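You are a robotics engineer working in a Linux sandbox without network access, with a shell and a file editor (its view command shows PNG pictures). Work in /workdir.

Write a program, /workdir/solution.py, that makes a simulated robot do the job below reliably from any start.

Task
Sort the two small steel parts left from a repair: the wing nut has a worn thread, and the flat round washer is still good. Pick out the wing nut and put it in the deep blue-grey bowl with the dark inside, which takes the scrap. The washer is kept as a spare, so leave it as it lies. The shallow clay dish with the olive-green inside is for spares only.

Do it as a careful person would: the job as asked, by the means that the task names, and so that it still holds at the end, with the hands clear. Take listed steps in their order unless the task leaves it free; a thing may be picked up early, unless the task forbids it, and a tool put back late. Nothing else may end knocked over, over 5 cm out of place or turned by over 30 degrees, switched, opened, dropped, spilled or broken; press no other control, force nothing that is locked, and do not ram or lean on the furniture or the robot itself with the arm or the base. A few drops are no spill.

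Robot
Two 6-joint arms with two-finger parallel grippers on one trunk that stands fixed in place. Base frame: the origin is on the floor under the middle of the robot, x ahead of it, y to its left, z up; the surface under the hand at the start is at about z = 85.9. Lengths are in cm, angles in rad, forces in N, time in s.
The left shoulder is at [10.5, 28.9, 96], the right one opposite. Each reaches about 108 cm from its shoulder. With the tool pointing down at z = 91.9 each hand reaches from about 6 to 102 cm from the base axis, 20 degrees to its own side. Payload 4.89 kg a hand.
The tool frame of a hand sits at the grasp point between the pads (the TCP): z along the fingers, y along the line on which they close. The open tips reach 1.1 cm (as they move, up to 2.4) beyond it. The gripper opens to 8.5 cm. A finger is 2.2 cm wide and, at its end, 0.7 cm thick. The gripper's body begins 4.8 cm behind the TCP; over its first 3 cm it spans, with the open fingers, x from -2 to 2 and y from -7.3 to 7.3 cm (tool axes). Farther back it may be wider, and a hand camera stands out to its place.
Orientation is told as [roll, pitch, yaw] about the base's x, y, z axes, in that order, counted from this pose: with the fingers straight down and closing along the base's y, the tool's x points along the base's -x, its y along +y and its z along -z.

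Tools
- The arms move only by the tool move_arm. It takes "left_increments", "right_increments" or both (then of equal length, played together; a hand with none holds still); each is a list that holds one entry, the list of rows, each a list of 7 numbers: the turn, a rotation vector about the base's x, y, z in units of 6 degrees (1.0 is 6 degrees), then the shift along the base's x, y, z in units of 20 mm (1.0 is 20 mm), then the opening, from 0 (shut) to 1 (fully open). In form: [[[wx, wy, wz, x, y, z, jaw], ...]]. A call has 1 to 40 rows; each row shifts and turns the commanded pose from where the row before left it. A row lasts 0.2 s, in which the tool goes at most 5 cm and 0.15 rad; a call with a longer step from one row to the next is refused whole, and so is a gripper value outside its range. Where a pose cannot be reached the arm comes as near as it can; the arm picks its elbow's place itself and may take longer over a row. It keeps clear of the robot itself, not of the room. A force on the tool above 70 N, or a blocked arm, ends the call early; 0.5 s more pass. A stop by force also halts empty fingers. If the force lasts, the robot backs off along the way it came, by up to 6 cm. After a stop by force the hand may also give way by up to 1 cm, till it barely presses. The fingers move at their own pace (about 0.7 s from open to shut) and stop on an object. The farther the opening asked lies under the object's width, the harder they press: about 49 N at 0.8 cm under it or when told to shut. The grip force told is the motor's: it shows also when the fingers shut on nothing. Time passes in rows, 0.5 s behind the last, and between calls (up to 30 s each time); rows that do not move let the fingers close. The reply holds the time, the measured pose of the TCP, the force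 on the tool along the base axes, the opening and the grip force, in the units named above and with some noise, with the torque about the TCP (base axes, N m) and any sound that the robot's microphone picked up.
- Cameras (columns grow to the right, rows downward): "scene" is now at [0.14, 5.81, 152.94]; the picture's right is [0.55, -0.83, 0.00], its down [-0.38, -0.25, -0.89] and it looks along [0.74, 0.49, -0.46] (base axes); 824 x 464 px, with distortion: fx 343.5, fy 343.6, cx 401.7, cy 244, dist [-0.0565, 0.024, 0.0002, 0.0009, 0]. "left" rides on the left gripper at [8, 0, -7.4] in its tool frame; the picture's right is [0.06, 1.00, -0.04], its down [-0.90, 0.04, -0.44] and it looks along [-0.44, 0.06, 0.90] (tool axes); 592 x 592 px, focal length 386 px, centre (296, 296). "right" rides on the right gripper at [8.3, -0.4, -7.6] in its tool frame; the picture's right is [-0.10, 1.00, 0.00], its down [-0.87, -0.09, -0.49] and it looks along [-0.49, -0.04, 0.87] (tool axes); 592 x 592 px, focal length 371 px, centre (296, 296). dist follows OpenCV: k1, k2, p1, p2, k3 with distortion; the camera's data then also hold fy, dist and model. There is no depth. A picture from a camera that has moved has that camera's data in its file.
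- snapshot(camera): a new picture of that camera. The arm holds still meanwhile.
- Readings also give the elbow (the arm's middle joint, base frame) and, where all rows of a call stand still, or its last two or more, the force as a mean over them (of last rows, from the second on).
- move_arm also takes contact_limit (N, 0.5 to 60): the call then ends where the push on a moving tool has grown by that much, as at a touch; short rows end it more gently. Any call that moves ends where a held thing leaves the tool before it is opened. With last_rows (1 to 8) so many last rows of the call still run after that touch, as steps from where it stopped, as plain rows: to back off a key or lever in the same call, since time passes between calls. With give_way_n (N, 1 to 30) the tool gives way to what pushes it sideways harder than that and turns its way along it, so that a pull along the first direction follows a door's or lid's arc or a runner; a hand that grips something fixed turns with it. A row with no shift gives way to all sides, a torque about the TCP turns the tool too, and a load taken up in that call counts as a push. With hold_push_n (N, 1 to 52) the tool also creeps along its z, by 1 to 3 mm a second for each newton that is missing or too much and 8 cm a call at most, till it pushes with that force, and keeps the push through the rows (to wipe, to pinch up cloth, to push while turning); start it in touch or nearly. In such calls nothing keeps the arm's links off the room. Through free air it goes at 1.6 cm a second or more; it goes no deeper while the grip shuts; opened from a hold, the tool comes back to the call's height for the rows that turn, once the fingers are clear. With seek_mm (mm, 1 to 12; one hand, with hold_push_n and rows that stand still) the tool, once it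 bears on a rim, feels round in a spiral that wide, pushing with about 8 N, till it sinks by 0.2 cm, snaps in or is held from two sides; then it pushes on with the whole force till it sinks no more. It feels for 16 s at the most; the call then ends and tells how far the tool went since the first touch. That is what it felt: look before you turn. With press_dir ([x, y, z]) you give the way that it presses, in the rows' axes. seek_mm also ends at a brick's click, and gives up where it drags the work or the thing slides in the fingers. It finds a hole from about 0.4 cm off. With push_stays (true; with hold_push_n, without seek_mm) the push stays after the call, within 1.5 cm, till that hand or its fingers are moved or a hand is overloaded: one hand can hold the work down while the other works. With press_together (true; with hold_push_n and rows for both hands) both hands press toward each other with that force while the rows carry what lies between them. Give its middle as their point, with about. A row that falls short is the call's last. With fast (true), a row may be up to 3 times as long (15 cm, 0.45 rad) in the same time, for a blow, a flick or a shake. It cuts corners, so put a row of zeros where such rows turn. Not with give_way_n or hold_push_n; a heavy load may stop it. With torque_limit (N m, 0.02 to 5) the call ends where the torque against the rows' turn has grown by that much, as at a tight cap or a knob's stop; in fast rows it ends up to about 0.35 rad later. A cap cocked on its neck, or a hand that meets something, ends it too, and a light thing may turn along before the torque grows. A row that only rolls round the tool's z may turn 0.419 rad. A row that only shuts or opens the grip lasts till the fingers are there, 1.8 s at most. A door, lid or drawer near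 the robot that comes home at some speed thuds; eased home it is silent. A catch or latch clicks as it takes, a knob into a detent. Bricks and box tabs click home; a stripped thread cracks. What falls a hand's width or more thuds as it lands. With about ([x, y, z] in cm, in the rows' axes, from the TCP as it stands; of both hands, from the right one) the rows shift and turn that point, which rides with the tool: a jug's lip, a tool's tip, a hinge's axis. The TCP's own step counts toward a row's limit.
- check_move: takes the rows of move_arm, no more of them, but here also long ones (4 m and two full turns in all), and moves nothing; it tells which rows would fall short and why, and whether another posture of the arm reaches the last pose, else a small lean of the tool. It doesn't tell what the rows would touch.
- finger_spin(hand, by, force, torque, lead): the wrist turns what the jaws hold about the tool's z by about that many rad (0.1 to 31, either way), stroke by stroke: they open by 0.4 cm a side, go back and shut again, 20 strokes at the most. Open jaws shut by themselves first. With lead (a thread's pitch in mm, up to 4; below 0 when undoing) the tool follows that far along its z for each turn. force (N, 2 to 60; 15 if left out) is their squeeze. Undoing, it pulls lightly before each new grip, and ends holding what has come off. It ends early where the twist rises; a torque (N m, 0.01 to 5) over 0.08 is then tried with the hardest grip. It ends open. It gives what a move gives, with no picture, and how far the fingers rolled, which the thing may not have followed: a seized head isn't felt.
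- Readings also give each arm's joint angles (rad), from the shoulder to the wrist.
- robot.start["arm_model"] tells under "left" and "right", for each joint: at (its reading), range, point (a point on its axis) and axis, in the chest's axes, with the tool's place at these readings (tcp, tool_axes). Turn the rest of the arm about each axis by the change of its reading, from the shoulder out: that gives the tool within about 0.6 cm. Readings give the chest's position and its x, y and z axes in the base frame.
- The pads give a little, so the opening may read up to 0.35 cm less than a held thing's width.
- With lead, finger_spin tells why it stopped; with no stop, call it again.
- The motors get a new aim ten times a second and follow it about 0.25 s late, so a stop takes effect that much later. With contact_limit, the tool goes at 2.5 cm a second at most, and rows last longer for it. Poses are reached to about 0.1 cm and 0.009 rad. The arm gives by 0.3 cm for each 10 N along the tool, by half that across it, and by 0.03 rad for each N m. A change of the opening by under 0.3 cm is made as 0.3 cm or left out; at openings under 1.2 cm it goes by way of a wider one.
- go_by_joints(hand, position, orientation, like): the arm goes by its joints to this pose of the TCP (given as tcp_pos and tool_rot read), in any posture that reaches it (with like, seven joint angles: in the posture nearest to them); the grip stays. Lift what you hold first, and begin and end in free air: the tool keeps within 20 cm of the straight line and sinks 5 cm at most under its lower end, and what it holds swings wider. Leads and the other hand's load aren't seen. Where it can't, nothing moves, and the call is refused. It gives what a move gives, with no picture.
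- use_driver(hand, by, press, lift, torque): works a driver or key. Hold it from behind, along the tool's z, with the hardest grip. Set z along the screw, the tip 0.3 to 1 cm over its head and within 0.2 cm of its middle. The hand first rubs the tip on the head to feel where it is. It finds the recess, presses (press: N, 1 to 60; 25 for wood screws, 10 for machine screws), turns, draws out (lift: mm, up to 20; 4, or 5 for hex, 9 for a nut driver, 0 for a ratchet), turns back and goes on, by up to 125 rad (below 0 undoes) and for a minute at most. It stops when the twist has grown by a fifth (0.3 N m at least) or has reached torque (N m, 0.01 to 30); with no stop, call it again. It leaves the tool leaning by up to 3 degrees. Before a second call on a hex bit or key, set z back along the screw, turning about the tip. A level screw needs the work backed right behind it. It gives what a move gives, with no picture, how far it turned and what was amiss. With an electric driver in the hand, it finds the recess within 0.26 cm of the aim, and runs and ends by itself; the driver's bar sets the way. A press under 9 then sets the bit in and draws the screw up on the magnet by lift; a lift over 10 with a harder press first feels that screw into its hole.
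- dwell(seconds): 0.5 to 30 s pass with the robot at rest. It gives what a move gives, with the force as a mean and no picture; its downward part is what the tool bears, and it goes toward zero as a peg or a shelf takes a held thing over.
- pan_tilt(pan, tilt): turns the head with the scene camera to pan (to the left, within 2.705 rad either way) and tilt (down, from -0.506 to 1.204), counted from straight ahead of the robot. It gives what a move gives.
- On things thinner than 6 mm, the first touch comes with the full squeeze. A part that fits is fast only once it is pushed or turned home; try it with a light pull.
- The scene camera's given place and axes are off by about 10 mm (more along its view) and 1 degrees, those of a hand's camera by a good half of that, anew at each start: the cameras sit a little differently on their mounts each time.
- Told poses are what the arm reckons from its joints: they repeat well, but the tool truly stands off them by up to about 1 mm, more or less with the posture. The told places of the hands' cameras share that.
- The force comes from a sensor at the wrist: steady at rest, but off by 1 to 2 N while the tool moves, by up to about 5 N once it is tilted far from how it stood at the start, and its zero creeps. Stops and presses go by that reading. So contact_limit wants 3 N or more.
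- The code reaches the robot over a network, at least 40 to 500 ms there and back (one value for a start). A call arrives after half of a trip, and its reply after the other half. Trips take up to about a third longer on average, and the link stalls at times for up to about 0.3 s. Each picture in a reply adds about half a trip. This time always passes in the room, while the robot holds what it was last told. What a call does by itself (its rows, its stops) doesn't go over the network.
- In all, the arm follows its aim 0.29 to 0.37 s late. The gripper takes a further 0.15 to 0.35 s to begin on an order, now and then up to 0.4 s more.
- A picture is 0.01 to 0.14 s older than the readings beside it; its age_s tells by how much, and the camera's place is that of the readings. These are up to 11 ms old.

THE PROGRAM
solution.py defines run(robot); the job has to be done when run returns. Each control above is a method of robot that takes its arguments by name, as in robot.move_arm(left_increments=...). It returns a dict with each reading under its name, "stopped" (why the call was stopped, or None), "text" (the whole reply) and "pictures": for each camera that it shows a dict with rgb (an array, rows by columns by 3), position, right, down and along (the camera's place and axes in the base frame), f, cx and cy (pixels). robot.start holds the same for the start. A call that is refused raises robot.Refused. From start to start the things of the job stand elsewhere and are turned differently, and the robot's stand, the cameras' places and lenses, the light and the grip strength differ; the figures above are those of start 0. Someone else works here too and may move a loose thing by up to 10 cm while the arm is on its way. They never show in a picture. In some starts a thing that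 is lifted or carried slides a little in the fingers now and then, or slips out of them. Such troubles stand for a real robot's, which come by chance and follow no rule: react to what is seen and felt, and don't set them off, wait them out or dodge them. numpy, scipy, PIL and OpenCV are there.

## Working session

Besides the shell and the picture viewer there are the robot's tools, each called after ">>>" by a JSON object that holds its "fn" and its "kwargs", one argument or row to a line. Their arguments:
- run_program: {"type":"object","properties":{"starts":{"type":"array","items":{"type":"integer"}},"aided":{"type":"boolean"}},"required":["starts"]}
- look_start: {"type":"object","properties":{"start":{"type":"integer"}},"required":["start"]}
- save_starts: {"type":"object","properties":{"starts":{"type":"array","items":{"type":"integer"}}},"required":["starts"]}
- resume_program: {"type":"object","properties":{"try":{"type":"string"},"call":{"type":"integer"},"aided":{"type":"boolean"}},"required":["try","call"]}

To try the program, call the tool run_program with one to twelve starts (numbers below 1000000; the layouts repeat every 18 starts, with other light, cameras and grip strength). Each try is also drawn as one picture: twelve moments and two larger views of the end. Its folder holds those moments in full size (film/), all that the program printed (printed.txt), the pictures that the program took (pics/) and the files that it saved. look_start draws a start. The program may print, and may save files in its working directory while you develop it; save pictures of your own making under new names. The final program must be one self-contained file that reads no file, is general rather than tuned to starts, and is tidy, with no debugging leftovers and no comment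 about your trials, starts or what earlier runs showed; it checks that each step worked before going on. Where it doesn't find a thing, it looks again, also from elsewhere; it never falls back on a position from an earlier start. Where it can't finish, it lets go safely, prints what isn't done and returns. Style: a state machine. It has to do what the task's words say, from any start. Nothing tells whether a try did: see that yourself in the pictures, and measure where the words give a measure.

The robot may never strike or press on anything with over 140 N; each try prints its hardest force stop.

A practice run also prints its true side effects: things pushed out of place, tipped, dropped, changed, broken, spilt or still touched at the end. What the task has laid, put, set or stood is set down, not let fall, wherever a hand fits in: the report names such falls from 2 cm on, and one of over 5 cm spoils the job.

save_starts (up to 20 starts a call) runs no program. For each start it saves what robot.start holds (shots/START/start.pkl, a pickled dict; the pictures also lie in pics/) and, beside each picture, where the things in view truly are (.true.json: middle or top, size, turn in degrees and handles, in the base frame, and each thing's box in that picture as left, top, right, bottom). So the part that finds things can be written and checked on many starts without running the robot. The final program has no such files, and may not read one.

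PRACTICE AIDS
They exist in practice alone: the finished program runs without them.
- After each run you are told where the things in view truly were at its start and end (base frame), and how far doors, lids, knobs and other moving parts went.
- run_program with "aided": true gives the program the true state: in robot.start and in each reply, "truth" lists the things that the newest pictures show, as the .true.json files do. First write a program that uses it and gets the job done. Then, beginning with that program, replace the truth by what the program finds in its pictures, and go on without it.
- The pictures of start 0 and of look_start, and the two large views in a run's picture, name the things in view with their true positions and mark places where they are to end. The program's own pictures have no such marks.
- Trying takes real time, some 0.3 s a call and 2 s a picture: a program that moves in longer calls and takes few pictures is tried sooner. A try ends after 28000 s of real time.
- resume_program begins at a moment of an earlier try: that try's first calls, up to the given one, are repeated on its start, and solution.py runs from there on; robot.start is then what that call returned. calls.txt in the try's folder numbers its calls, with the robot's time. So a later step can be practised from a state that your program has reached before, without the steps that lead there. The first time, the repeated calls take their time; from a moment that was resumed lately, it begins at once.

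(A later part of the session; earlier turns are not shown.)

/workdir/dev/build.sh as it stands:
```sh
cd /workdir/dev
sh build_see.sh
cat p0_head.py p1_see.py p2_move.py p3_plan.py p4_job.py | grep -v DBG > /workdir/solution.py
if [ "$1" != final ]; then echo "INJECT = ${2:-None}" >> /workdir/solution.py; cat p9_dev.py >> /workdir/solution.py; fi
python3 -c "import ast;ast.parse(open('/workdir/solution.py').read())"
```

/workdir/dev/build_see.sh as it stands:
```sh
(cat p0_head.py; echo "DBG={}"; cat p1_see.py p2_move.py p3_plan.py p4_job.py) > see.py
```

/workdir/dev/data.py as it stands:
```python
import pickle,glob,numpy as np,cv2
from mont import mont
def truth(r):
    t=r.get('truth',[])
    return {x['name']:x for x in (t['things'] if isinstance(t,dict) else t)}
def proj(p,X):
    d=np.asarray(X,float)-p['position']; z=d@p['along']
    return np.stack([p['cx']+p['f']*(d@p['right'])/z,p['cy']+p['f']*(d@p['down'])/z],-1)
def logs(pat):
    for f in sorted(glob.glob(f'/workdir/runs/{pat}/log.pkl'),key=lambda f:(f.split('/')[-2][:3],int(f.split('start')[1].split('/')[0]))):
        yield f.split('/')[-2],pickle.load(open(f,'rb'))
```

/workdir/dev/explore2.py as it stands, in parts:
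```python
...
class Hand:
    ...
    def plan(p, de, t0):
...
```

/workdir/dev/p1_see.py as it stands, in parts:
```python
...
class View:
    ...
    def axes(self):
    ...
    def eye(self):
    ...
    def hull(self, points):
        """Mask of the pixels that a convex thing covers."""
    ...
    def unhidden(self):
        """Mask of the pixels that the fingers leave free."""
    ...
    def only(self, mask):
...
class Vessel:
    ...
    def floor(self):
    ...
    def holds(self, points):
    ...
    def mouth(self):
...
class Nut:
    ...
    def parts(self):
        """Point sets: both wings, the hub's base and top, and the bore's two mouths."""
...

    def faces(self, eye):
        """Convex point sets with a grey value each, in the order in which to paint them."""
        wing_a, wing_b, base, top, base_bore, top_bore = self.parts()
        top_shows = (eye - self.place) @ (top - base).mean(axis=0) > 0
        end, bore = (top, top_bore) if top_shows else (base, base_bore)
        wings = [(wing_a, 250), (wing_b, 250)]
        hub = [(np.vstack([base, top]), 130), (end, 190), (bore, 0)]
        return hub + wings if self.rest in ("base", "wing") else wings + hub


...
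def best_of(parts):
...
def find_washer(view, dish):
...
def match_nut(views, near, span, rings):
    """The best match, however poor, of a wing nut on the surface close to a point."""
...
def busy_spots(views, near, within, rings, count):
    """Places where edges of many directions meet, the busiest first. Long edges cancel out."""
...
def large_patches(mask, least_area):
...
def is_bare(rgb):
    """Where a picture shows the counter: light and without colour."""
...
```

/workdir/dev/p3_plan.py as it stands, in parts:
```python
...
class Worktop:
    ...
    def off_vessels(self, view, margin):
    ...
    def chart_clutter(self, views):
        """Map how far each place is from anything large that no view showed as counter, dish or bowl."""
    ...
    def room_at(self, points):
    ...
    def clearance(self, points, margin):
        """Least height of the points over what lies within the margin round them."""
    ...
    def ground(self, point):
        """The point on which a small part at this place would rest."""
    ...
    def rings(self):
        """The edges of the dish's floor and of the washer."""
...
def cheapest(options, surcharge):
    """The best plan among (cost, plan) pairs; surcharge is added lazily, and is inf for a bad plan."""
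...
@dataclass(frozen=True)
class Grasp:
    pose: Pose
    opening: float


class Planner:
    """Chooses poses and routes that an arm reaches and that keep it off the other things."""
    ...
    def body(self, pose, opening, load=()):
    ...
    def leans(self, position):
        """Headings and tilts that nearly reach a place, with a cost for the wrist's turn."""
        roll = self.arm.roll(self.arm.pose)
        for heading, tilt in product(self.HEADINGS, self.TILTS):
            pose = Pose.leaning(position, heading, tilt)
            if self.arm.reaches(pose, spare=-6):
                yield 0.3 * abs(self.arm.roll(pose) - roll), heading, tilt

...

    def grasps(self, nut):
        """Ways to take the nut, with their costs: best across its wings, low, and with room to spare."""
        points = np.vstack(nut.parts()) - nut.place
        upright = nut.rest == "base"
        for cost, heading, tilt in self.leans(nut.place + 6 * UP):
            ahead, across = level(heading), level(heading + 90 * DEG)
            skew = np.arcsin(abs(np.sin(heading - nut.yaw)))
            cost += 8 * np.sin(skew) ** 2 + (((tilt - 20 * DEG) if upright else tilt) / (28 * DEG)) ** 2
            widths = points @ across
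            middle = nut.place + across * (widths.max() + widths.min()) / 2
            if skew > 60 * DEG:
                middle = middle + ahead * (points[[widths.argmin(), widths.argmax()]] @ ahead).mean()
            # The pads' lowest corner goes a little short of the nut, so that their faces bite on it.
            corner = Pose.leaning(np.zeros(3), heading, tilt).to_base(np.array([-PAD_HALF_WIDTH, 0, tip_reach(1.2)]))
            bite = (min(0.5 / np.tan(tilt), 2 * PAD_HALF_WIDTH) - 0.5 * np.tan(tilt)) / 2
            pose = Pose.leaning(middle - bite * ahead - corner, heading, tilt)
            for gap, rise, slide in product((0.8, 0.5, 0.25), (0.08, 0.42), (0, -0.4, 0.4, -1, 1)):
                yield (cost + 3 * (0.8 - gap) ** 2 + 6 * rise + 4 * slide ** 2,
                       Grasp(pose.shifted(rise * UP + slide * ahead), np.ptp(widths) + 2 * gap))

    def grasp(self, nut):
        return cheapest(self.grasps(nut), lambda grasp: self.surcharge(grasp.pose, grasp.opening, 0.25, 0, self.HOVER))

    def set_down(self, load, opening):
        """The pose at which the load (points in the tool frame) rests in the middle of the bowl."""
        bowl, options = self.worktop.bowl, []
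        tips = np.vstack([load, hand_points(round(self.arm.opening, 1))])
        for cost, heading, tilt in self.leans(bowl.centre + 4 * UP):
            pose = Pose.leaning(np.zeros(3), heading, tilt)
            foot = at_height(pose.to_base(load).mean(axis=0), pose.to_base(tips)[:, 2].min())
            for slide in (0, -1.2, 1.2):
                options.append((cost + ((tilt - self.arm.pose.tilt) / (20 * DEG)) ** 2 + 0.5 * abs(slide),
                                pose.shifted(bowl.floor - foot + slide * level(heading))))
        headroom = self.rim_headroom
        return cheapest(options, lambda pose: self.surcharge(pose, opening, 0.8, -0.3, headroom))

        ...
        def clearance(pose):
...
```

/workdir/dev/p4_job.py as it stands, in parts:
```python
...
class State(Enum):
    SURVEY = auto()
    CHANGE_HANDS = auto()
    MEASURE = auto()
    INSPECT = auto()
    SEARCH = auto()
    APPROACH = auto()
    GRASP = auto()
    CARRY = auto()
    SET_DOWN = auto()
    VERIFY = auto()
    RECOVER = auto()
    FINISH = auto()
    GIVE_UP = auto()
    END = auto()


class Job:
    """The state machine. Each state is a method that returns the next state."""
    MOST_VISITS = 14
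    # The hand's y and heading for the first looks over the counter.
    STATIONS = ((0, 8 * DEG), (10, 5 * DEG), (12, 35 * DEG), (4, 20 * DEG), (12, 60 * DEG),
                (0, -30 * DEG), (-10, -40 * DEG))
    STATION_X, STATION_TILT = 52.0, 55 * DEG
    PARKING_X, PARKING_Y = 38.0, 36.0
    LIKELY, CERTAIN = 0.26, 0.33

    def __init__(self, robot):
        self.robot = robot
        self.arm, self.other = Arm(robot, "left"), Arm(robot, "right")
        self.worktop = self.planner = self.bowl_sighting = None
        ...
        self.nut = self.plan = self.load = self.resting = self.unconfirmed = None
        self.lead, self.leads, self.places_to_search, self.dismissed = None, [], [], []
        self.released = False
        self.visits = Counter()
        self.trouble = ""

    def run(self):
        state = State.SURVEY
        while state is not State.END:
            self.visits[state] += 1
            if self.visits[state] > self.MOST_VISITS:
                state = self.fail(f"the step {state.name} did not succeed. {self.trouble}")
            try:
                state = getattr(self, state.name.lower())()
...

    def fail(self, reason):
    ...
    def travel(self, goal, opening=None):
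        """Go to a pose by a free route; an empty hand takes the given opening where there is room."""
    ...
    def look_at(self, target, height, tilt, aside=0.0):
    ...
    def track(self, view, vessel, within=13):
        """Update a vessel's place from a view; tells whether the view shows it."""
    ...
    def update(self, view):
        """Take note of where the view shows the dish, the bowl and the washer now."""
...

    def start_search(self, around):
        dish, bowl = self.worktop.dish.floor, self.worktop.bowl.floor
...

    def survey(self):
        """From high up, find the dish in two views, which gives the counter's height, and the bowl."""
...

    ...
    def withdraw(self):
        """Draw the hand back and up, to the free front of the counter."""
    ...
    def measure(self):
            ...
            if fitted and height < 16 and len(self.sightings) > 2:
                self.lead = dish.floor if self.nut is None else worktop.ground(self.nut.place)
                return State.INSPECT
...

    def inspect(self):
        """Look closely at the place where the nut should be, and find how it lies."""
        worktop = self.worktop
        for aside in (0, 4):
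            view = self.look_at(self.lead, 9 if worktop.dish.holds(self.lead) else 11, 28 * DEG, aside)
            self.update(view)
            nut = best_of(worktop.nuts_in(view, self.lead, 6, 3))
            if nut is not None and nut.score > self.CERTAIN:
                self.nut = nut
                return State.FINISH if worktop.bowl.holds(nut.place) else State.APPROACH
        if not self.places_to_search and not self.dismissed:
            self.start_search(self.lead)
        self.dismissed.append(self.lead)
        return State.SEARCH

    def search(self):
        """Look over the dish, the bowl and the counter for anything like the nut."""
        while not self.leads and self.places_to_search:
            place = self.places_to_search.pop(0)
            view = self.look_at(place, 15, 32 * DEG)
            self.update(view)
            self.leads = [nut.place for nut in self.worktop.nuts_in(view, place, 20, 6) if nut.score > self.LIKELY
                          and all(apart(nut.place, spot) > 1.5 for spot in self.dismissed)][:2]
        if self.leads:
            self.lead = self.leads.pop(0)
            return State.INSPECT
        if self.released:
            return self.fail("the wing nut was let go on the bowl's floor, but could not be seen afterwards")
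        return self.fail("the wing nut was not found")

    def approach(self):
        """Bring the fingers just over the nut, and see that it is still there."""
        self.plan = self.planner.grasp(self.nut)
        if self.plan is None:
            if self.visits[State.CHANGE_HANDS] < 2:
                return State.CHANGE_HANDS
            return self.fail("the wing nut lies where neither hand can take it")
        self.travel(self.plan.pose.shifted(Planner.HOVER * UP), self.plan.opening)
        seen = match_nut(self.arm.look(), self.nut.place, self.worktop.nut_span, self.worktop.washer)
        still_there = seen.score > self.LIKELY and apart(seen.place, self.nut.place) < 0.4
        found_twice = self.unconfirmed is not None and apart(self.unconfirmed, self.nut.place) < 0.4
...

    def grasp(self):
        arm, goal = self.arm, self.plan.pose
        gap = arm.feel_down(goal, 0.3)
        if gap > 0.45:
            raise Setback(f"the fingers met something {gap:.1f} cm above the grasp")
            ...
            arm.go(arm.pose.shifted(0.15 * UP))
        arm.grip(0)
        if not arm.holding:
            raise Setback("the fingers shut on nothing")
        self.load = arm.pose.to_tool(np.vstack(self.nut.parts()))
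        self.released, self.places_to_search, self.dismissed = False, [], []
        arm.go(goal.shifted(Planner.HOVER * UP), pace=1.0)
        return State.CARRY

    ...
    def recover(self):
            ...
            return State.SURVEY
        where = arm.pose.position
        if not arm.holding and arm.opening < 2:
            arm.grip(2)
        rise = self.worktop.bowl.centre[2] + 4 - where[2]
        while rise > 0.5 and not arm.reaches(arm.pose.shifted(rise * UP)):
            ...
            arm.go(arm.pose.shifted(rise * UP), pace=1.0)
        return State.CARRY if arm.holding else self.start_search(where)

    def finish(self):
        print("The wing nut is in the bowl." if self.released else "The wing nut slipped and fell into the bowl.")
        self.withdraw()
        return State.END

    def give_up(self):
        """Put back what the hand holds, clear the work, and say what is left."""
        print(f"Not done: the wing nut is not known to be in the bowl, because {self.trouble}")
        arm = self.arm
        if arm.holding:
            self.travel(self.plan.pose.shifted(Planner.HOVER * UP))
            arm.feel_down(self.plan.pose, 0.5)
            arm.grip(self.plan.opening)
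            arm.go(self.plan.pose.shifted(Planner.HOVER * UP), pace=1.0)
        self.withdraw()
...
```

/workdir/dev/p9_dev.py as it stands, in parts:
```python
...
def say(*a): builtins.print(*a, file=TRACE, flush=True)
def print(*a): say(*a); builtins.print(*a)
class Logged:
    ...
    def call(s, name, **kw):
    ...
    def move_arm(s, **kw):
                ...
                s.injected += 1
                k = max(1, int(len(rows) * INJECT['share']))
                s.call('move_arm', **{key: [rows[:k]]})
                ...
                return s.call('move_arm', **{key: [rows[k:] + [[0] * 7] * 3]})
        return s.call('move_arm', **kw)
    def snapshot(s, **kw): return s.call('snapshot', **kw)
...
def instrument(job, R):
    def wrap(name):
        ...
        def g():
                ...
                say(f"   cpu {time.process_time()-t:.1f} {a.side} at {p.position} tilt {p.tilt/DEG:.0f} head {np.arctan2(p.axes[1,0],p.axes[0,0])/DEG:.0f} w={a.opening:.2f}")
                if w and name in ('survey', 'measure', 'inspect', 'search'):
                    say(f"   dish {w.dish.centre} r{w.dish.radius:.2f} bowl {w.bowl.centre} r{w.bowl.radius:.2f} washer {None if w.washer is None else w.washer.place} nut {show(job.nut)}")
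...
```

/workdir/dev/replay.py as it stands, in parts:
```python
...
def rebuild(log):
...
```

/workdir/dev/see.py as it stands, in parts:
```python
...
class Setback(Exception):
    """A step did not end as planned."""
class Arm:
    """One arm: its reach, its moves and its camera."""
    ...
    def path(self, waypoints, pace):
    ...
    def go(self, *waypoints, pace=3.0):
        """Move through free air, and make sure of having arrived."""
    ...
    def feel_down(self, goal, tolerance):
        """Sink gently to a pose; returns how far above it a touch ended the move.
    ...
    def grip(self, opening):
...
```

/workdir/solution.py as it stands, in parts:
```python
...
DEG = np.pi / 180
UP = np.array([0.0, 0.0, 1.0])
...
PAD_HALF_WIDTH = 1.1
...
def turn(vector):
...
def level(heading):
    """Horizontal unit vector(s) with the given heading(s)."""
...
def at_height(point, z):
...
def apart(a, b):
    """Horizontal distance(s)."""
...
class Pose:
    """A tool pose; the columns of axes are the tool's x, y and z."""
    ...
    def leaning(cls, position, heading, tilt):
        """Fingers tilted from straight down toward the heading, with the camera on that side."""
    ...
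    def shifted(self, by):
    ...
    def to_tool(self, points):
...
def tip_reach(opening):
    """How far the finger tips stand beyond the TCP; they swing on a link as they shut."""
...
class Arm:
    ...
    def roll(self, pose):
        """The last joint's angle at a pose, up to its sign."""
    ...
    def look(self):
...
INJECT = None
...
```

View /tmp/m.png

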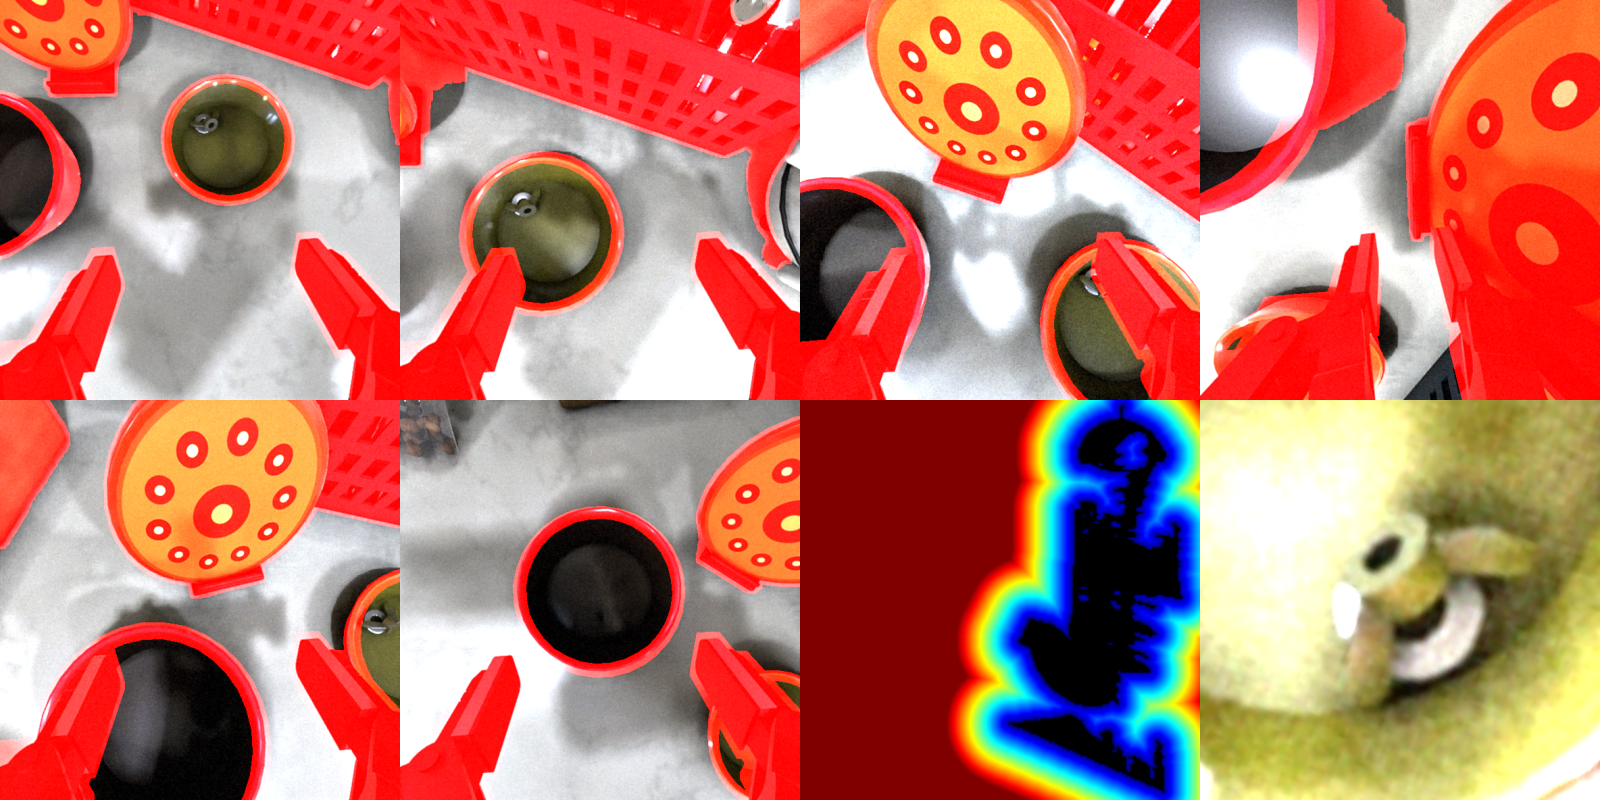

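```bash
cd /workdir/dev && cat > t_floor.py <<'EOF'
from replay import *
E=[]
for name,log in logs('00[789]_*'):
    V,F,W,a=rebuild(log)
    T=V[0].T; w=T['washer']; n=T['wing nut']
    fl=np.mean([w['foot_top_z'][0],n['foot_top_z'][0],w['centre'][2]-w['size'][2]/2,n['centre'][2]-n['size'][2]/2])
    e=[W.dish.floor[2]-fl,W.dish.centre[2]-T['clay dish']['foot_top_z'][1],W.height-T['clay dish']['foot_top_z'][0],W.bowl.floor[2]-V[-1].T['wing nut']['foot_top_z'][0] if 'wing nut' in V[-1].T else 0,*(W.washer.place-w['centre'])[:2],n['size'][0]/W.dish.radius,n['size'][2]/n['size'][0],n['size'][1]/n['size'][0],W.dish.radius]
    E.append(e);print(name,np.array(e))
print(np.mean(E,0),np.std(E,0))
EOF
python3 t_floor.py; sed -n '/def run/,$p' explore2.py | head -90
```

```text
007_start0 [ 0.08 -0.05  0.16  0.08 -0.12  0.03  0.6   0.56  0.32  5.64]
008_start1 [ 0.18  0.03  0.18  0.22 -0.04 -0.02  0.6   0.54  0.32  6.85]
008_start4 [ 0.03 -0.03  0.1   0.04 -0.04 -0.01  0.57  0.56  0.33  6.89]
008_start5 [ 0.18  0.03  0.15  0.17 -0.1  -0.24  0.59  0.58  0.33  5.62]
008_start8 [ 0.23  0.08  0.21  0.27 -0.11 -0.07  0.57  0.56  0.32  6.01]
008_start11 [ 0.19  0.04  0.2   0.24 -0.12  0.07  0.63  0.49  0.33  6.84]
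008_start16 [ 0.18  0.05  0.21  0.16 -0.01 -0.21  0.55  0.56  0.33  7.06]
009_start110 [ 0.4   0.24  0.49  0.41  0.01 -0.12  0.65  0.5   0.33  5.53]
009_start111 [-0.02 -0.13  0.02  0.02 -0.01 -0.07  0.66  0.5   0.33  6.39]
009_start113 [ 0.04 -0.08  0.    0.03 -0.08  0.06  0.58  0.58  0.33  5.69]
009_start114 [ 0.25  0.03  0.3   0.65 -0.02 -0.11  0.61  0.53  0.33  5.94]
009_start115 [ 0.11 -0.06  0.17  0.09  0.02 -0.17  0.57  0.53  0.32  6.66]
009_start117 [ 0.26  0.1   0.27  0.31  0.03 -0.09  0.56  0.55  0.32  6.8 ]
009_start118 [ 0.12  0.02  0.14  0.16  0.06 -0.11  0.6   0.53  0.33  6.68]
009_start120 [ 0.05 -0.1   0.06  0.03 -0.1  -0.12  0.6   0.54  0.32  6.18]
009_start121 [ 0.26  0.1   0.35  0.27 -0.05  0.08  0.63  0.54  0.34  5.53]
009_start122 [ 0.1  -0.02  0.15  0.16  0.02 -0.16  0.64  0.48  0.33  6.6 ]
009_start123 [ 0.2   0.07  0.22  0.26 -0.07 -0.07  0.59  0.53  0.32  5.77]
009_start125 [ 0.09 -0.06  0.12  0.11 -0.02 -0.13  0.58  0.57  0.32  6.33]
[ 0.15  0.01  0.18  0.19 -0.04 -0.08  0.6   0.54  0.33  6.26] [0.1  0.09 0.11 0.15 0.05 0.09 0.03 0.03 0.01 0.52]
def run(robot):
    T = {}
    log = [robot.start]
    L, R = Hand(robot, "left"), Hand(robot, "right")
    K = Kin(robot.start, "left")
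    def note(r, tag):
        for t in (r["truth"]["things"] if isinstance(r["truth"], dict) else r["truth"]):
            n = t["name"]
            if n in ("wing nut", "washer", "blue dish", "clay dish"):
                if n in T and np.linalg.norm(np.subtract(T[n]["centre"], t["centre"])) > 1e9: pass
                T[n] = t
    note(robot.start, "start")
    def snap(tag, cam="left"):
        r = robot.snapshot(camera=cam); r["tag"] = tag; log.append(r); note(r, tag)
    def plan(p, de, t0):
        v = p - K.point[0]; h = np.arctan2(v[1], v[0]) + np.arcsin(13.3 / np.hypot(*v[:2]))
        for th in range(t0, 48, 2):
            q = K.ik(p, lean(h + np.radians(de), np.radians(th)), [-h, .9, 0, .8, 1.5, 1.57, -2.9])
            if q is not None and q[3] > .3: break
        return h + np.radians(de), np.radians(th)
    C = lambda n: np.array(T[n]["centre"])
    try:
        R.go(np.array([40, -52, R.pos[2]]), R.axes, speed=4.5)
        z0 = L.pos[2]
        L.go(np.array([45, 15, z0]), L.axes)
        L.step([0, 0, -2.95], [0, 0, 0])
        h = np.radians(8)
        L.go(np.array([52, 8, z0]), lean(h, np.radians(55))); snap("survey1")
        L.go(np.array([52, 22, z0]), lean(h, np.radians(55))); snap("survey2")
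        def pick(tag):
            n = T["wing nut"]; yaw = np.radians(n.get("yaw", 0))
            h0, th = plan(C("wing nut") + [0, 0, 3], 14, 25); d = np.array([np.cos(h0), np.sin(h0), 0])
            L.go(C("wing nut") - 10 * d + [0, 0, 14], lean(h0, np.radians(45)), jaw=1); snap("mid" + tag)
            L.go(C("wing nut") - 3 * d + [0, 0, 9], lean(h0, th)); snap("near" + tag)
            if tag == "B": return
            de = (np.degrees(yaw - h0) + 14 + 10) % 180 - 10
            h, th = plan(C("wing nut") + [0, 0, 3], max(de, 12) if (de < 60 or tag[:1] == "C") else 14, 15); A = lean(h, th); d = np.array([np.cos(h), np.sin(h), 0])
            L.step([0, 0, h - h0], [0, 0, 0])
            L.go(C("wing nut") - .6 * d + [0, 0, 5.5], A, jaw=.45); snap("hover" + tag)
            L.go(C("wing nut") - .6 * d + [0, 0, 4], A)
            L.step([0, 0, 0], [0, 0, -3], speed=.2, contact_limit=4)
            L.step([0, 0, 0], [0, 0, .25])
            L.step([0, 0, 0], [0, 0, 0], jaw=0)
            w = L.r["left_grip_width"]
            L.step([0, 0, 0], -2 * d + [0, 0, 8]); snap("lift" + tag)
            print(tag, n["centre"], n.get("yaw"), n.get("tilt"), "width", w, L.r["left_grip_width"])
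            L.step([0, 0, h0 - h], [0, 0, 0])
        def drop(p, roll):
            h, th = plan(p, 25, 30)
            L.go(p, lean(h, th) @ rot([roll, 0, 0]))
            L.step([0, 0, 0], [0, 0, 0], jaw=.5); L.step([0, 0, 0], [-3, 0, 3], jaw=1); snap("dropped")
        pick("")
        dish, bowl = C("clay dish"), C("blue dish")
        mid = (dish + bowl) / 2
        drop(mid + [-9, -3, 8], .4); pick("C1")
        drop(mid + [-7, -5, 8], 0); pick("C2")
        drop(dish + [-2, 0, 7], .35); pick("D")
        drop(bowl + [0, 0, 8], .35); pick("B")
    finally:
        pickle.dump(log, open("log.pkl", "wb"))
```

```bash
cd /workdir/dev && ls -la p*.py && sed -n '1,95p' p3_plan.py && grep -n "Ware((" p1_see.py
```

```text
-rw-r--r-- 1 agent agent  3575 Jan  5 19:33 p0_head.py
-rw-r--r-- 1 agent agent 19418 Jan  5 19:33 p1_see.py
-rw-r--r-- 1 agent agent  6302 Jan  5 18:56 p2_move.py
-rw-r--r-- 1 agent agent 10957 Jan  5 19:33 p3_plan.py
-rw-r--r-- 1 agent agent 14257 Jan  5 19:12 p4_job.py
-rw-r--r-- 1 agent agent  3186 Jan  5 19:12 p9_dev.py
# ---------------------------------------------------------------- planning

class Worktop:
    """What has been seen of the counter and of the things on it."""
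    CLUTTER_AREA, CLUTTER_HEIGHT, CLUTTER_BERTH = 15.0, 24.0, 8.0

    def __init__(self, dish, bowl):
        self.dish, self.bowl, self.washer = dish, bowl, None
        self.chart = self.room = None

    @property
    def height(self):
        return self.dish.foot

    @property
    def middle(self):
        return at_height((self.dish.centre + self.bowl.centre) / 2, self.height)

    @property
    def nut_span(self):
        return 0.57 * self.dish.radius

    def off_vessels(self, view, margin):
        return (view.hull(self.dish.outline(margin)) | view.hull(self.bowl.outline(margin))) == 0

    def chart_clutter(self, views):
        """Map how far each place is from anything large that no view showed as counter, dish or bowl."""
        self.chart = Grid(self.middle, 50, 2)
        seen = np.zeros((self.chart.size, self.chart.size), bool)
        bare = np.zeros_like(seen)
        for view in views:
            top, shown = view.only(self.off_vessels(view, 1.2)).rectify(self.chart)
            seen |= shown
            bare |= shown & is_bare(top)
        clutter = large_patches(seen & ~bare, self.CLUTTER_AREA * self.chart.scale ** 2)
        self.room = ndimage.distance_transform_edt(~clutter) / self.chart.scale

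    def room_at(self, points):
        column, row = np.moveaxis(self.chart.pixels(points), -1, 0)
        return ndimage.map_coordinates(self.room, [row, column], order=1, mode="nearest")

    def crowding(self, points):
        """From 0 when all points keep well away from the clutter, to 1 when one is over it."""
        near = np.clip(1 - self.room_at(points) / self.CLUTTER_BERTH, 0, 1) ** 2
        low = np.clip((self.height + self.CLUTTER_HEIGHT - points[:, 2]) / 8, 0, 1)
        return (near * low).max()

    def surface(self, points, margin=0.0):
        return np.maximum(self.height, np.maximum(self.dish.surface(points, margin),
                                                  self.bowl.surface(points, margin)))

    def clearance(self, points, margin):
        """Least height of the points over what lies within the margin round them."""
        surface = self.surface(points, margin)
        if self.washer is not None:
            over = apart(points, self.washer.place) < self.washer.radius + margin
            surface = np.maximum(surface, over * (self.washer.place[2] + self.washer.thickness + 0.1))
        return (points[:, 2] - surface).min()

    def ground(self, point):
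        """The point on which a small part at this place would rest."""
        floors = [vessel.floor[2] for vessel in (self.dish, self.bowl) if vessel.holds(point)]
        return at_height(point, max(floors, default=self.height))

    def screened(self, view):
        """The view without the clutter and without the vessels' rims and outsides."""
        outside = self.off_vessels(view, 0.25)
        things = outside & (view.unhidden() > 0) & ~is_bare(cv2.GaussianBlur(view.rgb, (0, 0), 1))
        clutter = large_patches(things, self.CLUTTER_AREA * (view.focal / (view.eye[2] - self.height)) ** 2)
        counter = outside & (cv2.dilate(np.uint8(clutter), np.ones((11, 11))) == 0)
        return view.only(counter | view.hull(self.dish.mouth()) | view.hull(self.bowl.mouth()))

    def rings(self):
        """The edges of the dish's floor and of the washer."""
        rings = [(self.dish.floor, self.dish.ware.floor_radius * self.dish.radius)]
        if self.washer is not None:
            rings += [(self.washer.place + self.washer.thickness * UP, k * self.washer.radius) for k in (0.5, 1)]
        return rings

    def nuts_in(self, views, near, within, count):
        """Matches of the wing nut in the dish, in the bowl or on the bare counter, the best first."""
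        views, rings = [self.screened(view) for view in views], self.rings()
        spots = busy_spots(views, near, within, rings, count)
        nuts = [match_nut(views, self.ground(spot), self.nut_span, rings) for spot in spots]
        return sorted((nut for nut in nuts if self.room_at(nut.place[None]) > 2), key=lambda nut: -nut.score)


def cheapest(options, surcharge):
    """The best plan among (cost, plan) pairs; surcharge is added lazily, and is inf for a bad plan."""
    best, least = None, np.inf
    for cost, plan in sorted(options, key=lambda option: option[0]):
        if cost >= least:
            break
        cost += surcharge(plan)
        if cost < least:
146:DISH = Ware((1, -1, 0), is_olive, height=0.46, depth=0.37, floor_radius=0.78)
147:BOWL = Ware((-1, 0, 1), is_dark, height=0.76, depth=0.68, floor_radius=0.79)
```

```bash
cd /workdir/dev && python3 - <<'EOF'
def cut(s,a,b): 
    i=s.index(a); return s[i:s.index(b,i)] if b else s[i:]
s=open('p1_see.py').read()
s=s.replace("height=0.46, depth=0.37","height=0.49, depth=0.395")
s=s.replace('''    def faces(self, eye):
        """Convex point sets''','''    def points(self):
        """Points all along the nut's edges."""
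        return np.vstack([part + share * (np.roll(part, 2, axis=0) - part)
                          for part in self.parts()[:4] for share in (0, 0.25, 0.5, 0.75)])

    def faces(self, eye):
        """Convex point sets''')
open('p1_see.py','w').write(s)

s=open('p3_plan.py').read()
s=s.replace(cut(s,'    def crowding','    def surface'),'''    def crowding(self, points):
        """0 when all points keep well away from the clutter, and inf when a low one is next to it."""
        near = np.clip(1 - self.room_at(points) / self.CLUTTER_BERTH, 0, 1) ** 2
        low = np.clip((self.height + self.CLUTTER_HEIGHT - points[:, 2]) / 8, 0, 1)
        crowding = (near * low).max()
        return crowding if crowding < 0.7 else np.inf

''')
s=s.replace(cut(s,'    def ground','    def rings'),'''    def vessel_at(self, point):
        return next((vessel for vessel in (self.dish, self.bowl) if vessel.holds(point)), None)

    def counter_in(self, view):
        """Mask of the pixels that show the counter, or small things on it."""
        outside = self.off_vessels(view, 0.25)
        things = outside & (view.unhidden() > 0) & ~is_bare(cv2.GaussianBlur(view.rgb, (0, 0), 1))
        clutter = large_patches(things, self.CLUTTER_AREA * (view.focal / (view.eye[2] - self.height)) ** 2)
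        return outside & (cv2.dilate(np.uint8(clutter), np.ones((11, 11))) == 0)

''')
s=s.replace(cut(s,'    def nuts_in','def cheapest'),'''    def matches(self, views, near, within, count):
        spots = busy_spots(views, near, within, self.rings(), count)
        return [match_nut(views, at_height(spot, near[2]), self.nut_span, self.rings()) for spot in spots]

    def nuts_in(self, views, vessel):
        """Matches of the wing nut on a vessel's floor."""
        views = [view.only(view.hull(vessel.mouth())) for view in views]
        nuts = self.matches(views, vessel.floor, vessel.ware.floor_radius * vessel.radius, 3)
        return [nut for nut in nuts if vessel.holds(nut.place)]

    def nuts_on_counter(self, views, near, within, count):
        views = [view.only(self.counter_in(view)) for view in views]
        nuts = self.matches(views, at_height(near, self.height), within, count)
        return [nut for nut in nuts if self.vessel_at(nut.place) is None and self.room_at(nut.place[None]) > 2]


''')
s=s.replace("yield 0.3 * abs(self.arm.roll(pose) - roll), heading, tilt","yield 0.3 * abs(self.arm.roll(pose) - roll) + 0.4 * heading ** 2, heading, tilt")
s=s.replace("with a cost for the wrist's turn.","with a cost for turning the hand.")
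s=s.replace(cut(s,'    def grasps','    def set_down'),'''    def grasps(self, nut):
        """Ways to take the nut, with their costs: best across its wings, low, and with room to spare."""
        points, tip = nut.points(), tip_reach(1.2)
        best_tilt = 20 * DEG if nut.rest == "base" else 0
        for cost, heading, tilt in self.leans(nut.place + 6 * UP):
            ahead = level(heading)
            cost += 8 * np.sin(heading - nut.yaw) ** 2 + ((tilt - best_tilt) / (28 * DEG)) ** 2
            # The pads' lowest corner goes a little short of the hub, so that their faces bite on it.
            bite = (min(0.5 / np.tan(tilt), 2 * PAD_HALF_WIDTH) - 0.5 * np.tan(tilt)) / 2
            lowest = Pose.leaning(nut.place - bite * ahead, heading, tilt)
            lowest = lowest.shifted(lowest.axes @ [PAD_HALF_WIDTH, 0, -tip])
            for rise, slide in product((0.1, 0.45), (0, -0.4, 0.4, -1, 1)):
                pose = lowest.shifted(rise * UP + slide * ahead)
                x, y, z = pose.to_tool(points).T
                behind_front = (x - PAD_HALF_WIDTH) * np.cos(tilt) + (z - tip) * np.sin(tilt) < 0.3
                met = y[behind_front & (x > -PAD_HALF_WIDTH - 0.3) & (z < tip + 0.3)]
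                if len(met) == 0:
                    continue
                pose = pose.shifted(pose.axes[:, 1] * (met.max() + met.min()) / 2)
                for gap in (0.8, 0.5, 0.25):
                    yield cost + 3 * (0.8 - gap) ** 2 + 6 * rise + 4 * slide ** 2, Grasp(pose, np.ptp(met) + 2 * gap)

    def grasp(self, nut):
        def surcharge(grasp):
            cost = self.surcharge(grasp.pose, grasp.opening, 0.25, 0, self.HOVER)
            shutting = (self.body(grasp.pose, share * grasp.opening) for share in (0.2, 0.6))
            free = cost < np.inf and all(self.worktop.clearance(body, 0.25) > 0 for body in shutting)
            return cost if free else np.inf

        return cheapest(self.grasps(nut), surcharge)

''')
open('p3_plan.py','w').write(s)

s=open('p4_job.py').read()
s=s.replace("    SEARCH = auto()\n","    SEARCH = auto()\n    SCAN = auto()\n")
s=s.replace("    MOST_VISITS = 14\n","    MOST_STEPS, MOST_SETBACKS = 120, 10\n")
s=s.replace("    LIKELY, CERTAIN = 0.26, 0.33\n",'''    # The tilt and side step of each close look, and the score that a match needs over the looks so far.
    CLOSE_LOOKS = ((28 * DEG, 0, 0.42), (38 * DEG, 4, 0.28), (24 * DEG, -4, 0.18))
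    LEAST_ON_COUNTER = 0.28
''')
s=s.replace("        self.lead, self.leads, self.places_to_search, self.dismissed = None, [], [], []\n","        self.lead = self.agenda = self.washer_lay = None\n")
s=s.replace('''            self.visits[state] += 1
            if self.visits[state] > self.MOST_VISITS:
                state = self.fail(f"the step {state.name} did not succeed. {self.trouble}")
''','''            self.visits[state] += 1
            if sum(self.visits.values()) > self.MOST_STEPS or self.visits[State.RECOVER] > self.MOST_SETBACKS:
                state = self.fail(f"too many attempts failed ({self.trouble})")
''')
s=s.replace(cut(s,'    def start_search','    def survey'),'')
s=s.replace("self.lead = dish.floor if self.nut is None else worktop.ground(self.nut.place)","self.lead = dish.floor if self.nut is None else self.nut.place")
s=s.replace(cut(s,'    def inspect(self)','    def grasp(self)'),'''    def inspect(self):
        """Look closely at the place where the nut should be, from more sides while in doubt."""
        worktop, views = self.worktop, []
        vessel = worktop.vessel_at(self.lead)
        for tilt, aside, needed in self.CLOSE_LOOKS:
            target = self.lead if vessel is None else vessel.floor
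            views.append(self.look_at(target, 9 if vessel is worktop.dish else 11, tilt, aside))
            self.update(views[-1])
            if vessel is None:
                nut = best_of(worktop.nuts_on_counter(views, self.lead, 4, 2))
                needed = max(needed, self.LEAST_ON_COUNTER)
            else:
                nut = best_of(worktop.nuts_in(views, vessel))
            if nut is not None and nut.score > needed:
                self.nut, self.agenda = nut, None
                return State.FINISH if vessel is worktop.bowl else State.APPROACH
        return State.SEARCH

    def search(self):
        """Go through the places where the nut may be: in each vessel, round it, and farther off."""
        if self.agenda is None:
            worktop, hand = self.worktop, self.arm.pose.position
            floors = sorted((worktop.dish.floor, worktop.bowl.floor), key=lambda floor: apart(floor, hand))
            self.agenda = [(state, floor) for floor in floors for state in (State.INSPECT, State.SCAN)]
            self.agenda += [(State.SCAN, worktop.middle + [x, y, 0]) for x, y in self.SCAN_OFFSETS]
        if self.agenda:
            state, self.lead = self.agenda.pop(0)
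            return state
        if self.released:
            return self.fail("it was let go on the bowl's floor, but could not be seen afterwards")
        return self.fail("it was not found")

    def scan(self):
        """Look over a stretch of the counter, and put what is like the nut first on the agenda."""
        view = self.look_at(self.lead, 15, 32 * DEG)
        self.update(view)
        self.views.append(view)
        self.worktop.chart_clutter(self.views)
        nut = best_of(self.worktop.nuts_on_counter([view], self.lead, 22, 5))
        if nut is not None and nut.score > 0.8 * self.LEAST_ON_COUNTER:
            self.agenda.insert(0, (State.INSPECT, nut.place))
        return State.SEARCH

    def approach(self):
        """Bring the fingers just over the nut, and see that it is still there."""
        worktop, nut = self.worktop, self.nut
        self.plan = self.planner.grasp(nut)
        if self.plan is None:
            if self.visits[State.CHANGE_HANDS] < 3 and Planner(self.other, worktop).grasp(nut):
                return State.CHANGE_HANDS
            return self.fail("it lies where neither hand can take it")
        self.travel(self.plan.pose.shifted(Planner.HOVER * UP), self.plan.opening)
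        view = self.arm.look()
        seen = match_nut([view], nut.place, worktop.nut_span, worktop.rings())
        still_there = seen.score > 0.5 * nut.score and apart(seen.place, nut.place) < 0.4
        found_twice = self.unconfirmed is not None and apart(self.unconfirmed, nut.place) < 0.4
        self.lead = self.unconfirmed = nut.place
        return State.GRASP if still_there or found_twice else State.INSPECT

''')
s=s.replace("    LEAST_ON_COUNTER = 0.28\n","    LEAST_ON_COUNTER = 0.28\n    SCAN_OFFSETS = ((-3, 0), (-20, 0), (-10, -22), (-22, 14))\n")
s=s.replace("        self.released, self.places_to_search, self.dismissed = False, [], []\n","        self.released = False\n")
s=s.replace('''        arm, goal = self.arm, self.plan.pose
''','''        arm, goal = self.arm, self.plan.pose
        self.unconfirmed, self.washer_lay = None, self.washer_lay or self.worktop.washer
''')
s=s.replace("np.vstack(self.nut.parts())","self.nut.points()")
s=s.replace("return State.CARRY if arm.holding else self.start_search(where)","return State.CARRY if arm.holding else State.SEARCH")
s=s.replace("        where = arm.pose.position\n","").replace("+ 4 - where[2]","+ 4 - arm.pose.position[2]")
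s=s.replace(cut(s,'    def finish(self)','    def give_up'),'''    def finish(self):
        """See that the washer still lies as it did, and clear the work."""
        print("The wing nut is in the bowl." if self.released else "The wing nut slipped and fell into the bowl.")
        dish = self.worktop.dish
        view = self.look_at(dish.floor, 12, 38 * DEG)
        washer = find_washer(view, dish) if self.track(view, dish) else None
        if washer is None:
            print("The washer could not be seen in the dish.")
        elif self.washer_lay is not None and apart(washer.place, self.washer_lay.place) > 0.6:
            print(f"The washer lies {apart(washer.place, self.washer_lay.place):.1f} cm from where it lay.")
        self.withdraw()
        return State.END

''')
open('p4_job.py','w').write(s)

s=open('p9_dev.py').read()
s=s.replace(cut(s,"                k = max(1, int(len(rows)","        return s.call('move_arm', **kw)"),'''                rng = np.random.default_rng(int(abs(s.start['left_tcp_pos'][0]) * 100 + s.start['pictures']['left']['rgb'].sum()) + s.injected)
                k = max(0, int(len(rows) * rng.uniform(*INJECT['share'])))
                o = (s.job.arm.opening + 0.9) / 8.5
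                hold = [[0] * 6 + [o]] * (int(rng.integers(1, 4)) if k == 0 else 0)
                rows = rows[:k] + hold + [r[:6] + [o] for r in rows[k:k + 4]] + [[0] * 6 + [o]] * 2
                s.call('move_arm', **{key: [rows[:40]]})
                say('   INJECTED DROP', k, len(hold))
                r = dict(s.call('move_arm', **{key: [[[0] * 7] * 3]})); r['stopped'] = 'injected'
                return r
''')
s=s.replace("""                if w and name in ('survey', 'measure', 'inspect', 'search'):""","""                if name == 'approach' and job.plan: say('   plan', job.plan.pose.position, round(job.plan.opening, 2), 'crowd', round(w.crowding(job.planner.body(job.plan.pose, job.plan.opening)), 2))
                if name in ('inspect', 'scan'):
                    t = R.log[-1][2].get('truth') or []; t = t['things'] if isinstance(t, dict) else t
                    say('   TRUE', [(x['centre'], x.get('yaw'), x.get('tilt')) for x in t if x['name'] == 'wing nut'])
                if w and name in ('survey', 'measure', 'inspect'):""")
open('p9_dev.py','w').write(s)
EOF
sh build.sh dev; python3 -m pyflakes /workdir/solution.py 2>&1 | head
```

```text
python3.13: No module named pyflakes
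```

>>> {"fn": "run_program", "kwargs": {
  "starts": [114],
  "aided": true
}}

```text
start 114: the program ran to its end; ended at 66 s after 28 calls; force stops 0; side effects: none; picture: runs/010_start114/film.png
truly, at the start (base frame, cm): wing nut middle [79.1, 16.4, 88.1], turned 20.0 degrees; blue dish middle [68.5, 37.8, 89.3], turned 4.0 degrees; bag of nuts middle [56.4, 65.4, 93.2]; medium cutting board middle [81.3, 66.8, 100.2], turned -2.0 degrees; small cutting board middle [82.5, 59.2, 96.2], turned -8.0 degrees
truly, at the end (base frame, cm): wing nut middle [68.8, 37.9, 88.1], turned 20.0 degrees; blue dish middle [68.5, 37.8, 89.3], turned 4.0 degrees; washer middle [81.4, 21.4, 87.3], turned 20.0 degrees; strawberry middle [60.5, -39.9, 88.4], turned -159.0 degrees; strawberry middle [59.0, -44.6, 88.4], turned 71.0 degrees; strawberry middle [63.4, -44.9, 88.5], turned 119.0 degrees; strawberry middle [65.5, -39.9, 88.5], turned -23.0 degrees; berry dish middle [63.7, -42.4, 87.8], turned 1.0 degrees
truly, parts that move: rice cooker cook button slides from 0 (shut) to 1 (open) mm: -0 at the start, -0 to -0 on the way, -0 at the end; wide drawer cabinet top drawer slides from 0 (shut) to 498 (open) mm: 0 at the start, 0 to 0 on the way, 0 at the end
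The wing nut is in the bowl.
```

```bash
cd /workdir/dev && cat > t_log.py <<'EOF'
import sys
from data import *
np.set_printoptions(precision=2,suppress=True,linewidth=200)
for pat in sys.argv[2:]:
  for name,log in logs(pat):
    print(name)
    for n,k,r in log[1:]:
        if k['state'] in sys.argv[1].split(','):
            if n=='snapshot': print('   pic',{a:b for a,b in truth(r).get('wing nut',{}).items() if a in('centre','yaw','tilt')}); continue
            side='left' if 'left_increments' in k else 'right'; rows=np.array(k[side+'_increments'][0])
            print(k['state'],len(rows),r['t'],r[side+'_tcp_pos'],r[side+'_contact_force'],r[side+'_grip_width'],r[side+'_finger_force'],(r['stopped'] or '')[:50],[v for kk,v in r.items() if 'sound' in kk])
EOF
python3 t_log.py grasp,carry 009_start114 010_start114; python3 - <<'EOF'
import sys; sys.path.insert(0,'/workdir/dev')
from data import *
from see import *
np.set_printoptions(precision=2,suppress=True,linewidth=200)
# where the nut sits in the fingers at the grasp and over the bowl
for name,log in list(logs('00[789]_*'))+list(logs('010_*')):
    class R: start=log[0][2]
    g=None
    for n,k,r in log[1:]:
        if n=='move_arm':
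            a=Arm(R,'left' if 'left_increments' in k else 'right'); a.reading=r
            if k['state']=='grasp' and g is None and a.opening<1.7: g=a.pose.to_tool(np.array(nut['centre']));w=a.opening
        else:
            nut=truth(r).get('wing nut')
            if k['state']=='carry' and nut: print(name,g,a.pose.to_tool(np.array(nut['centre']))-g,w,a.opening,nut['size'])
n,log=next(logs('009_start114'))
print([r['text'] for n,k,r in log[1:] if k['state']=='carry'])
EOF
```

```text
009_start114
grasp 14 33.1 [78.79, 16.32, 90.14] [0.5, -0.9, 2.0] 2.93 0.0  []
grasp 3 34.8 [78.79, 16.31, 90.14] [0.4, -0.4, 2.2] 1.2 19.5  []
grasp 5 36.6 [78.86, 16.32, 93.41] [-0.2, -0.3, 1.8] 1.2 19.7  []
carry 16 38.5 [73.95, 19.28, 96.31] [1.3, -0.3, 2.0] 0.0 15.4 stopped in row 5 (left hand): the held thing left  []
010_start114
grasp 14 33.2 [78.76, 16.27, 90.13] [0.5, -0.5, 1.5] 2.93 0.0  []
grasp 3 35.0 [78.76, 16.27, 90.13] [0.3, -0.6, 1.5] 1.2 19.9  []
grasp 5 36.8 [78.76, 16.19, 93.34] [-0.7, 0.2, 1.7] 1.2 19.8  []
carry 17 41.2 [67.69, 37.56, 96.29] [0.2, -0.8, 2.2] 1.2 19.8  []
   pic {'centre': [68.4, 37.8, 94.4], 'yaw': 20.0, 'tilt': 12}
007_start0 [-0.39  0.02  1.92] [ 0.01 -0.06  0.02] 1.16 1.16 [3.4, 1.1, 1.9]
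008_start1 [-0.22  0.02  1.88] [-0.06  0.09  0.02] 1.37 1.37 [4.1, 1.3, 2.2]
008_start4 [-0.43  0.02  1.64] [-0.28  0.04  0.05] 1.35 1.29 [3.9, 1.3, 2.2]
008_start5 [-0.6  -0.1   2.01] [-0.09 -0.01  0.01] 1.19 1.15 [3.3, 1.1, 1.9]
008_start8 [-0.64  0.02  1.91] [-0.   -0.04  0.02] 1.15 1.15 [3.4, 1.1, 1.9]
008_start11 [-0.37  0.16  1.89] [ 0.   -0.15  0.04] 1.41 1.41 [4.3, 1.4, 2.1]
008_start16 [-0.51 -0.12  1.86] [ 0.02  0.11 -0.03] 1.33 1.33 [3.9, 1.3, 2.2]
009_start110 [-0.82  0.13  2.08] [-0.09 -0.06  0.18] 1.18 1.18 [3.6, 1.2, 1.8]
009_start111 [-0.53  0.11  1.67] [-0.19 -0.03  0.21] 1.4 1.4 [4.2, 1.4, 2.1]
009_start113 [-0.5  -0.03  1.83] [-0.06  0.02 -0.06] 1.22 1.12 [3.3, 1.1, 1.9]
009_start115 [-0.49 -0.1   1.94] [ 0.1   0.07 -0.08] 1.24 1.24 [3.8, 1.2, 2.0]
009_start117 [-0.61  0.02  1.83] [0.07 0.05 0.11] 1.25 1.25 [3.8, 1.2, 2.1]
009_start118 [-0.54 -0.02  1.73] [-0.29  0.06 -0.06] 1.33 1.33 [4.0, 1.3, 2.1]
009_start120 [-0.61  0.02  1.81] [ 0.04 -0.02 -0.11] 1.23 1.23 [3.7, 1.2, 2.0]
009_start121 [-0.73  0.17  1.96] [-0.09 -0.02 -0.04] 1.16 1.16 [3.5, 1.2, 1.9]
009_start122 [-0.37 -0.07  1.81] [-0.02  0.11 -0.01] 1.48 1.44 [4.2, 1.4, 2.0]
009_start123 [-0.54  0.04  1.9 ] [-0.03 -0.01  0.07] 1.16 1.16 [3.4, 1.1, 1.8]
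009_start125 [-0.21  0.01  1.82] [-0.07 -0.03  0.38] 1.23 1.19 [3.7, 1.2, 2.1]
010_start114 [-0.46  0.    2.01] [-0.01  0.02 -0.03] 1.2 1.2 [3.6, 1.2, 1.9]
["t: 38.5\nleft_tcp_pos: [73.95, 19.28, 96.31]\nleft_tool_rot: [0.0, 0.401, -2.714]\nleft_contact_force: [1.3, -0.3, 2.0]\nleft_ft_torque: [-0.01, 0.25, 0.04]\nleft_grip_width: 0.0\nleft_finger_force: 15.4\nleft_joint angles: [0.215, 0.478, 0.0, 1.58, 2.386, 1.806, -2.539]\nleft_elbow: [24.98, 37.21, 133.71]\nright_tcp_pos: [37.92, -35.97, 121.46]\nright_tool_rot: [-0.002, -0.002, -0.004]\nright_contact_force: [-0.2, -0.1, 0.4]\nright_ft_torque: [0.02, -0.01, 0.0]\nright_grip_width: 8.53\nright_finger_force: 0.1\nright_joint angles: [-0.237, -0.438, 0.0, 1.719, 1.285, 1.573, -0.234]\nright_elbow: [-11.3, -37.09, 134.49]\nleft joints allow a turn about the tool's z of: [0.524, -5.585]\nchest position: [-0.0, -0.01, 95.99]\nchest axes: [[1.0, 0.0, 0.0], [0.0, 1.0, 0.0], [0.0, 0.0, 1.0]]\nhead pan, tilt: [0.019, 0.815]\nstopped in row 5 (left hand): the held thing left the tool; the commanded pose is now the measured one"]
```

```bash
cd /workdir/dev && python3 - <<'EOF'
def cut(s,a,b): 
    i=s.index(a); return s[i:s.index(b,i)] if b else s[i:]
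s=open('p3_plan.py').read()
s=s.replace('''class Grasp:
    pose: Pose
    opening: float
''','''class Grasp:
    """A raised grasp keeps the finger tips above the washer; any other feels for the floor."""
    pose: Pose
    opening: float
    raised: bool
''')
s=s.replace('''for rise, slide in product((0.1, 0.45), (0, -0.4, 0.4, -1, 1)):
                pose = lowest.shifted(rise * UP + slide * ahead)''','''for raised, slide in product((False, True), (0, -0.4, 0.4, -1, 1)):
                pose = lowest.shifted((0.45 if raised else 0.05) * UP + slide * ahead)''')
s=s.replace('''                    yield cost + 3 * (0.8 - gap) ** 2 + 6 * rise + 4 * slide ** 2, Grasp(pose, np.ptp(met) + 2 * gap)''','''                    yield (cost + 3 * (0.8 - gap) ** 2 + 2.5 * raised + 4 * slide ** 2,
                           Grasp(pose, np.ptp(met) + 2 * gap, raised))''')
open('p3_plan.py','w').write(s)
s=open('p4_job.py').read()
s=s.replace(cut(s,'        gap = arm.feel_down(goal, 0.3)','        arm.grip(0)'),'''        beyond = 0 if self.plan.raised else 0.7
        gap = arm.feel_down(goal.shifted(-beyond * UP), beyond + 0.25) - beyond
        if gap > 0.45:
            raise Setback(f"the fingers met something {gap:.1f} cm above the grasp")
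        if arm.reading["stopped"] or beyond:
            arm.go(arm.pose.shifted((0.08 + tip_reach(1.2) - tip_reach(arm.opening)) * UP))
''')
s=s.replace('''    def grasp(self):
''','''    def grasp(self):
        """Lower the fingers round the nut, shut them, and lift."""
''')
open('p4_job.py','w').write(s)
EOF
sh build.sh dev "dict(state='carry',times=3,share=(0,0.12))"
cat > summ2.py <<'EOF'
"""compact trace"""
import sys,re,glob
for f in sorted(glob.glob(f'/workdir/runs/{sys.argv[1]}/trace.txt')):
    print('=====',f.split('/')[-2])
    for blk in open(f).read().split('\n> ')[1:]:
        st=blk.split()[0]; L=blk.split('\n'); pose=next((l for l in L if 'cpu' in l),'').strip()
        extra=' '.join(l[:90] for l in L[1:] if l and l[0]!=' ' and 'injected' not in l)
        if st in('inspect','scan','approach'):
            pics=blk.split('   pic ')[1:]; o=[]
            for p in pics:
                m=re.findall(r'match (\w+) \[(.*?)\] yaw (\S+) span \S+ s=([\d.]+)',p); m.sort(key=lambda x:-float(x[3]))
                o.append('#'+p.split()[0]+(f" {m[0][0]} {' '.join(m[0][1].split()[:2])} y{m[0][2]} s{m[0][3]}" if m else ''))
            t=next((l for l in L if 'TRUE' in l or 'plan' in l),'').strip()
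            print(st[:4],'; '.join(o),t,pose[pose.find('tilt'):] if st=='approach' else '',pose[:8] if st=='approach' else '',extra)
        elif st in('grasp','set_down'): print(st,pose[pose.find('w='):],extra)
        elif extra or st=='change_hands': print(st,extra)
EOF
```

```text
(no output)
```

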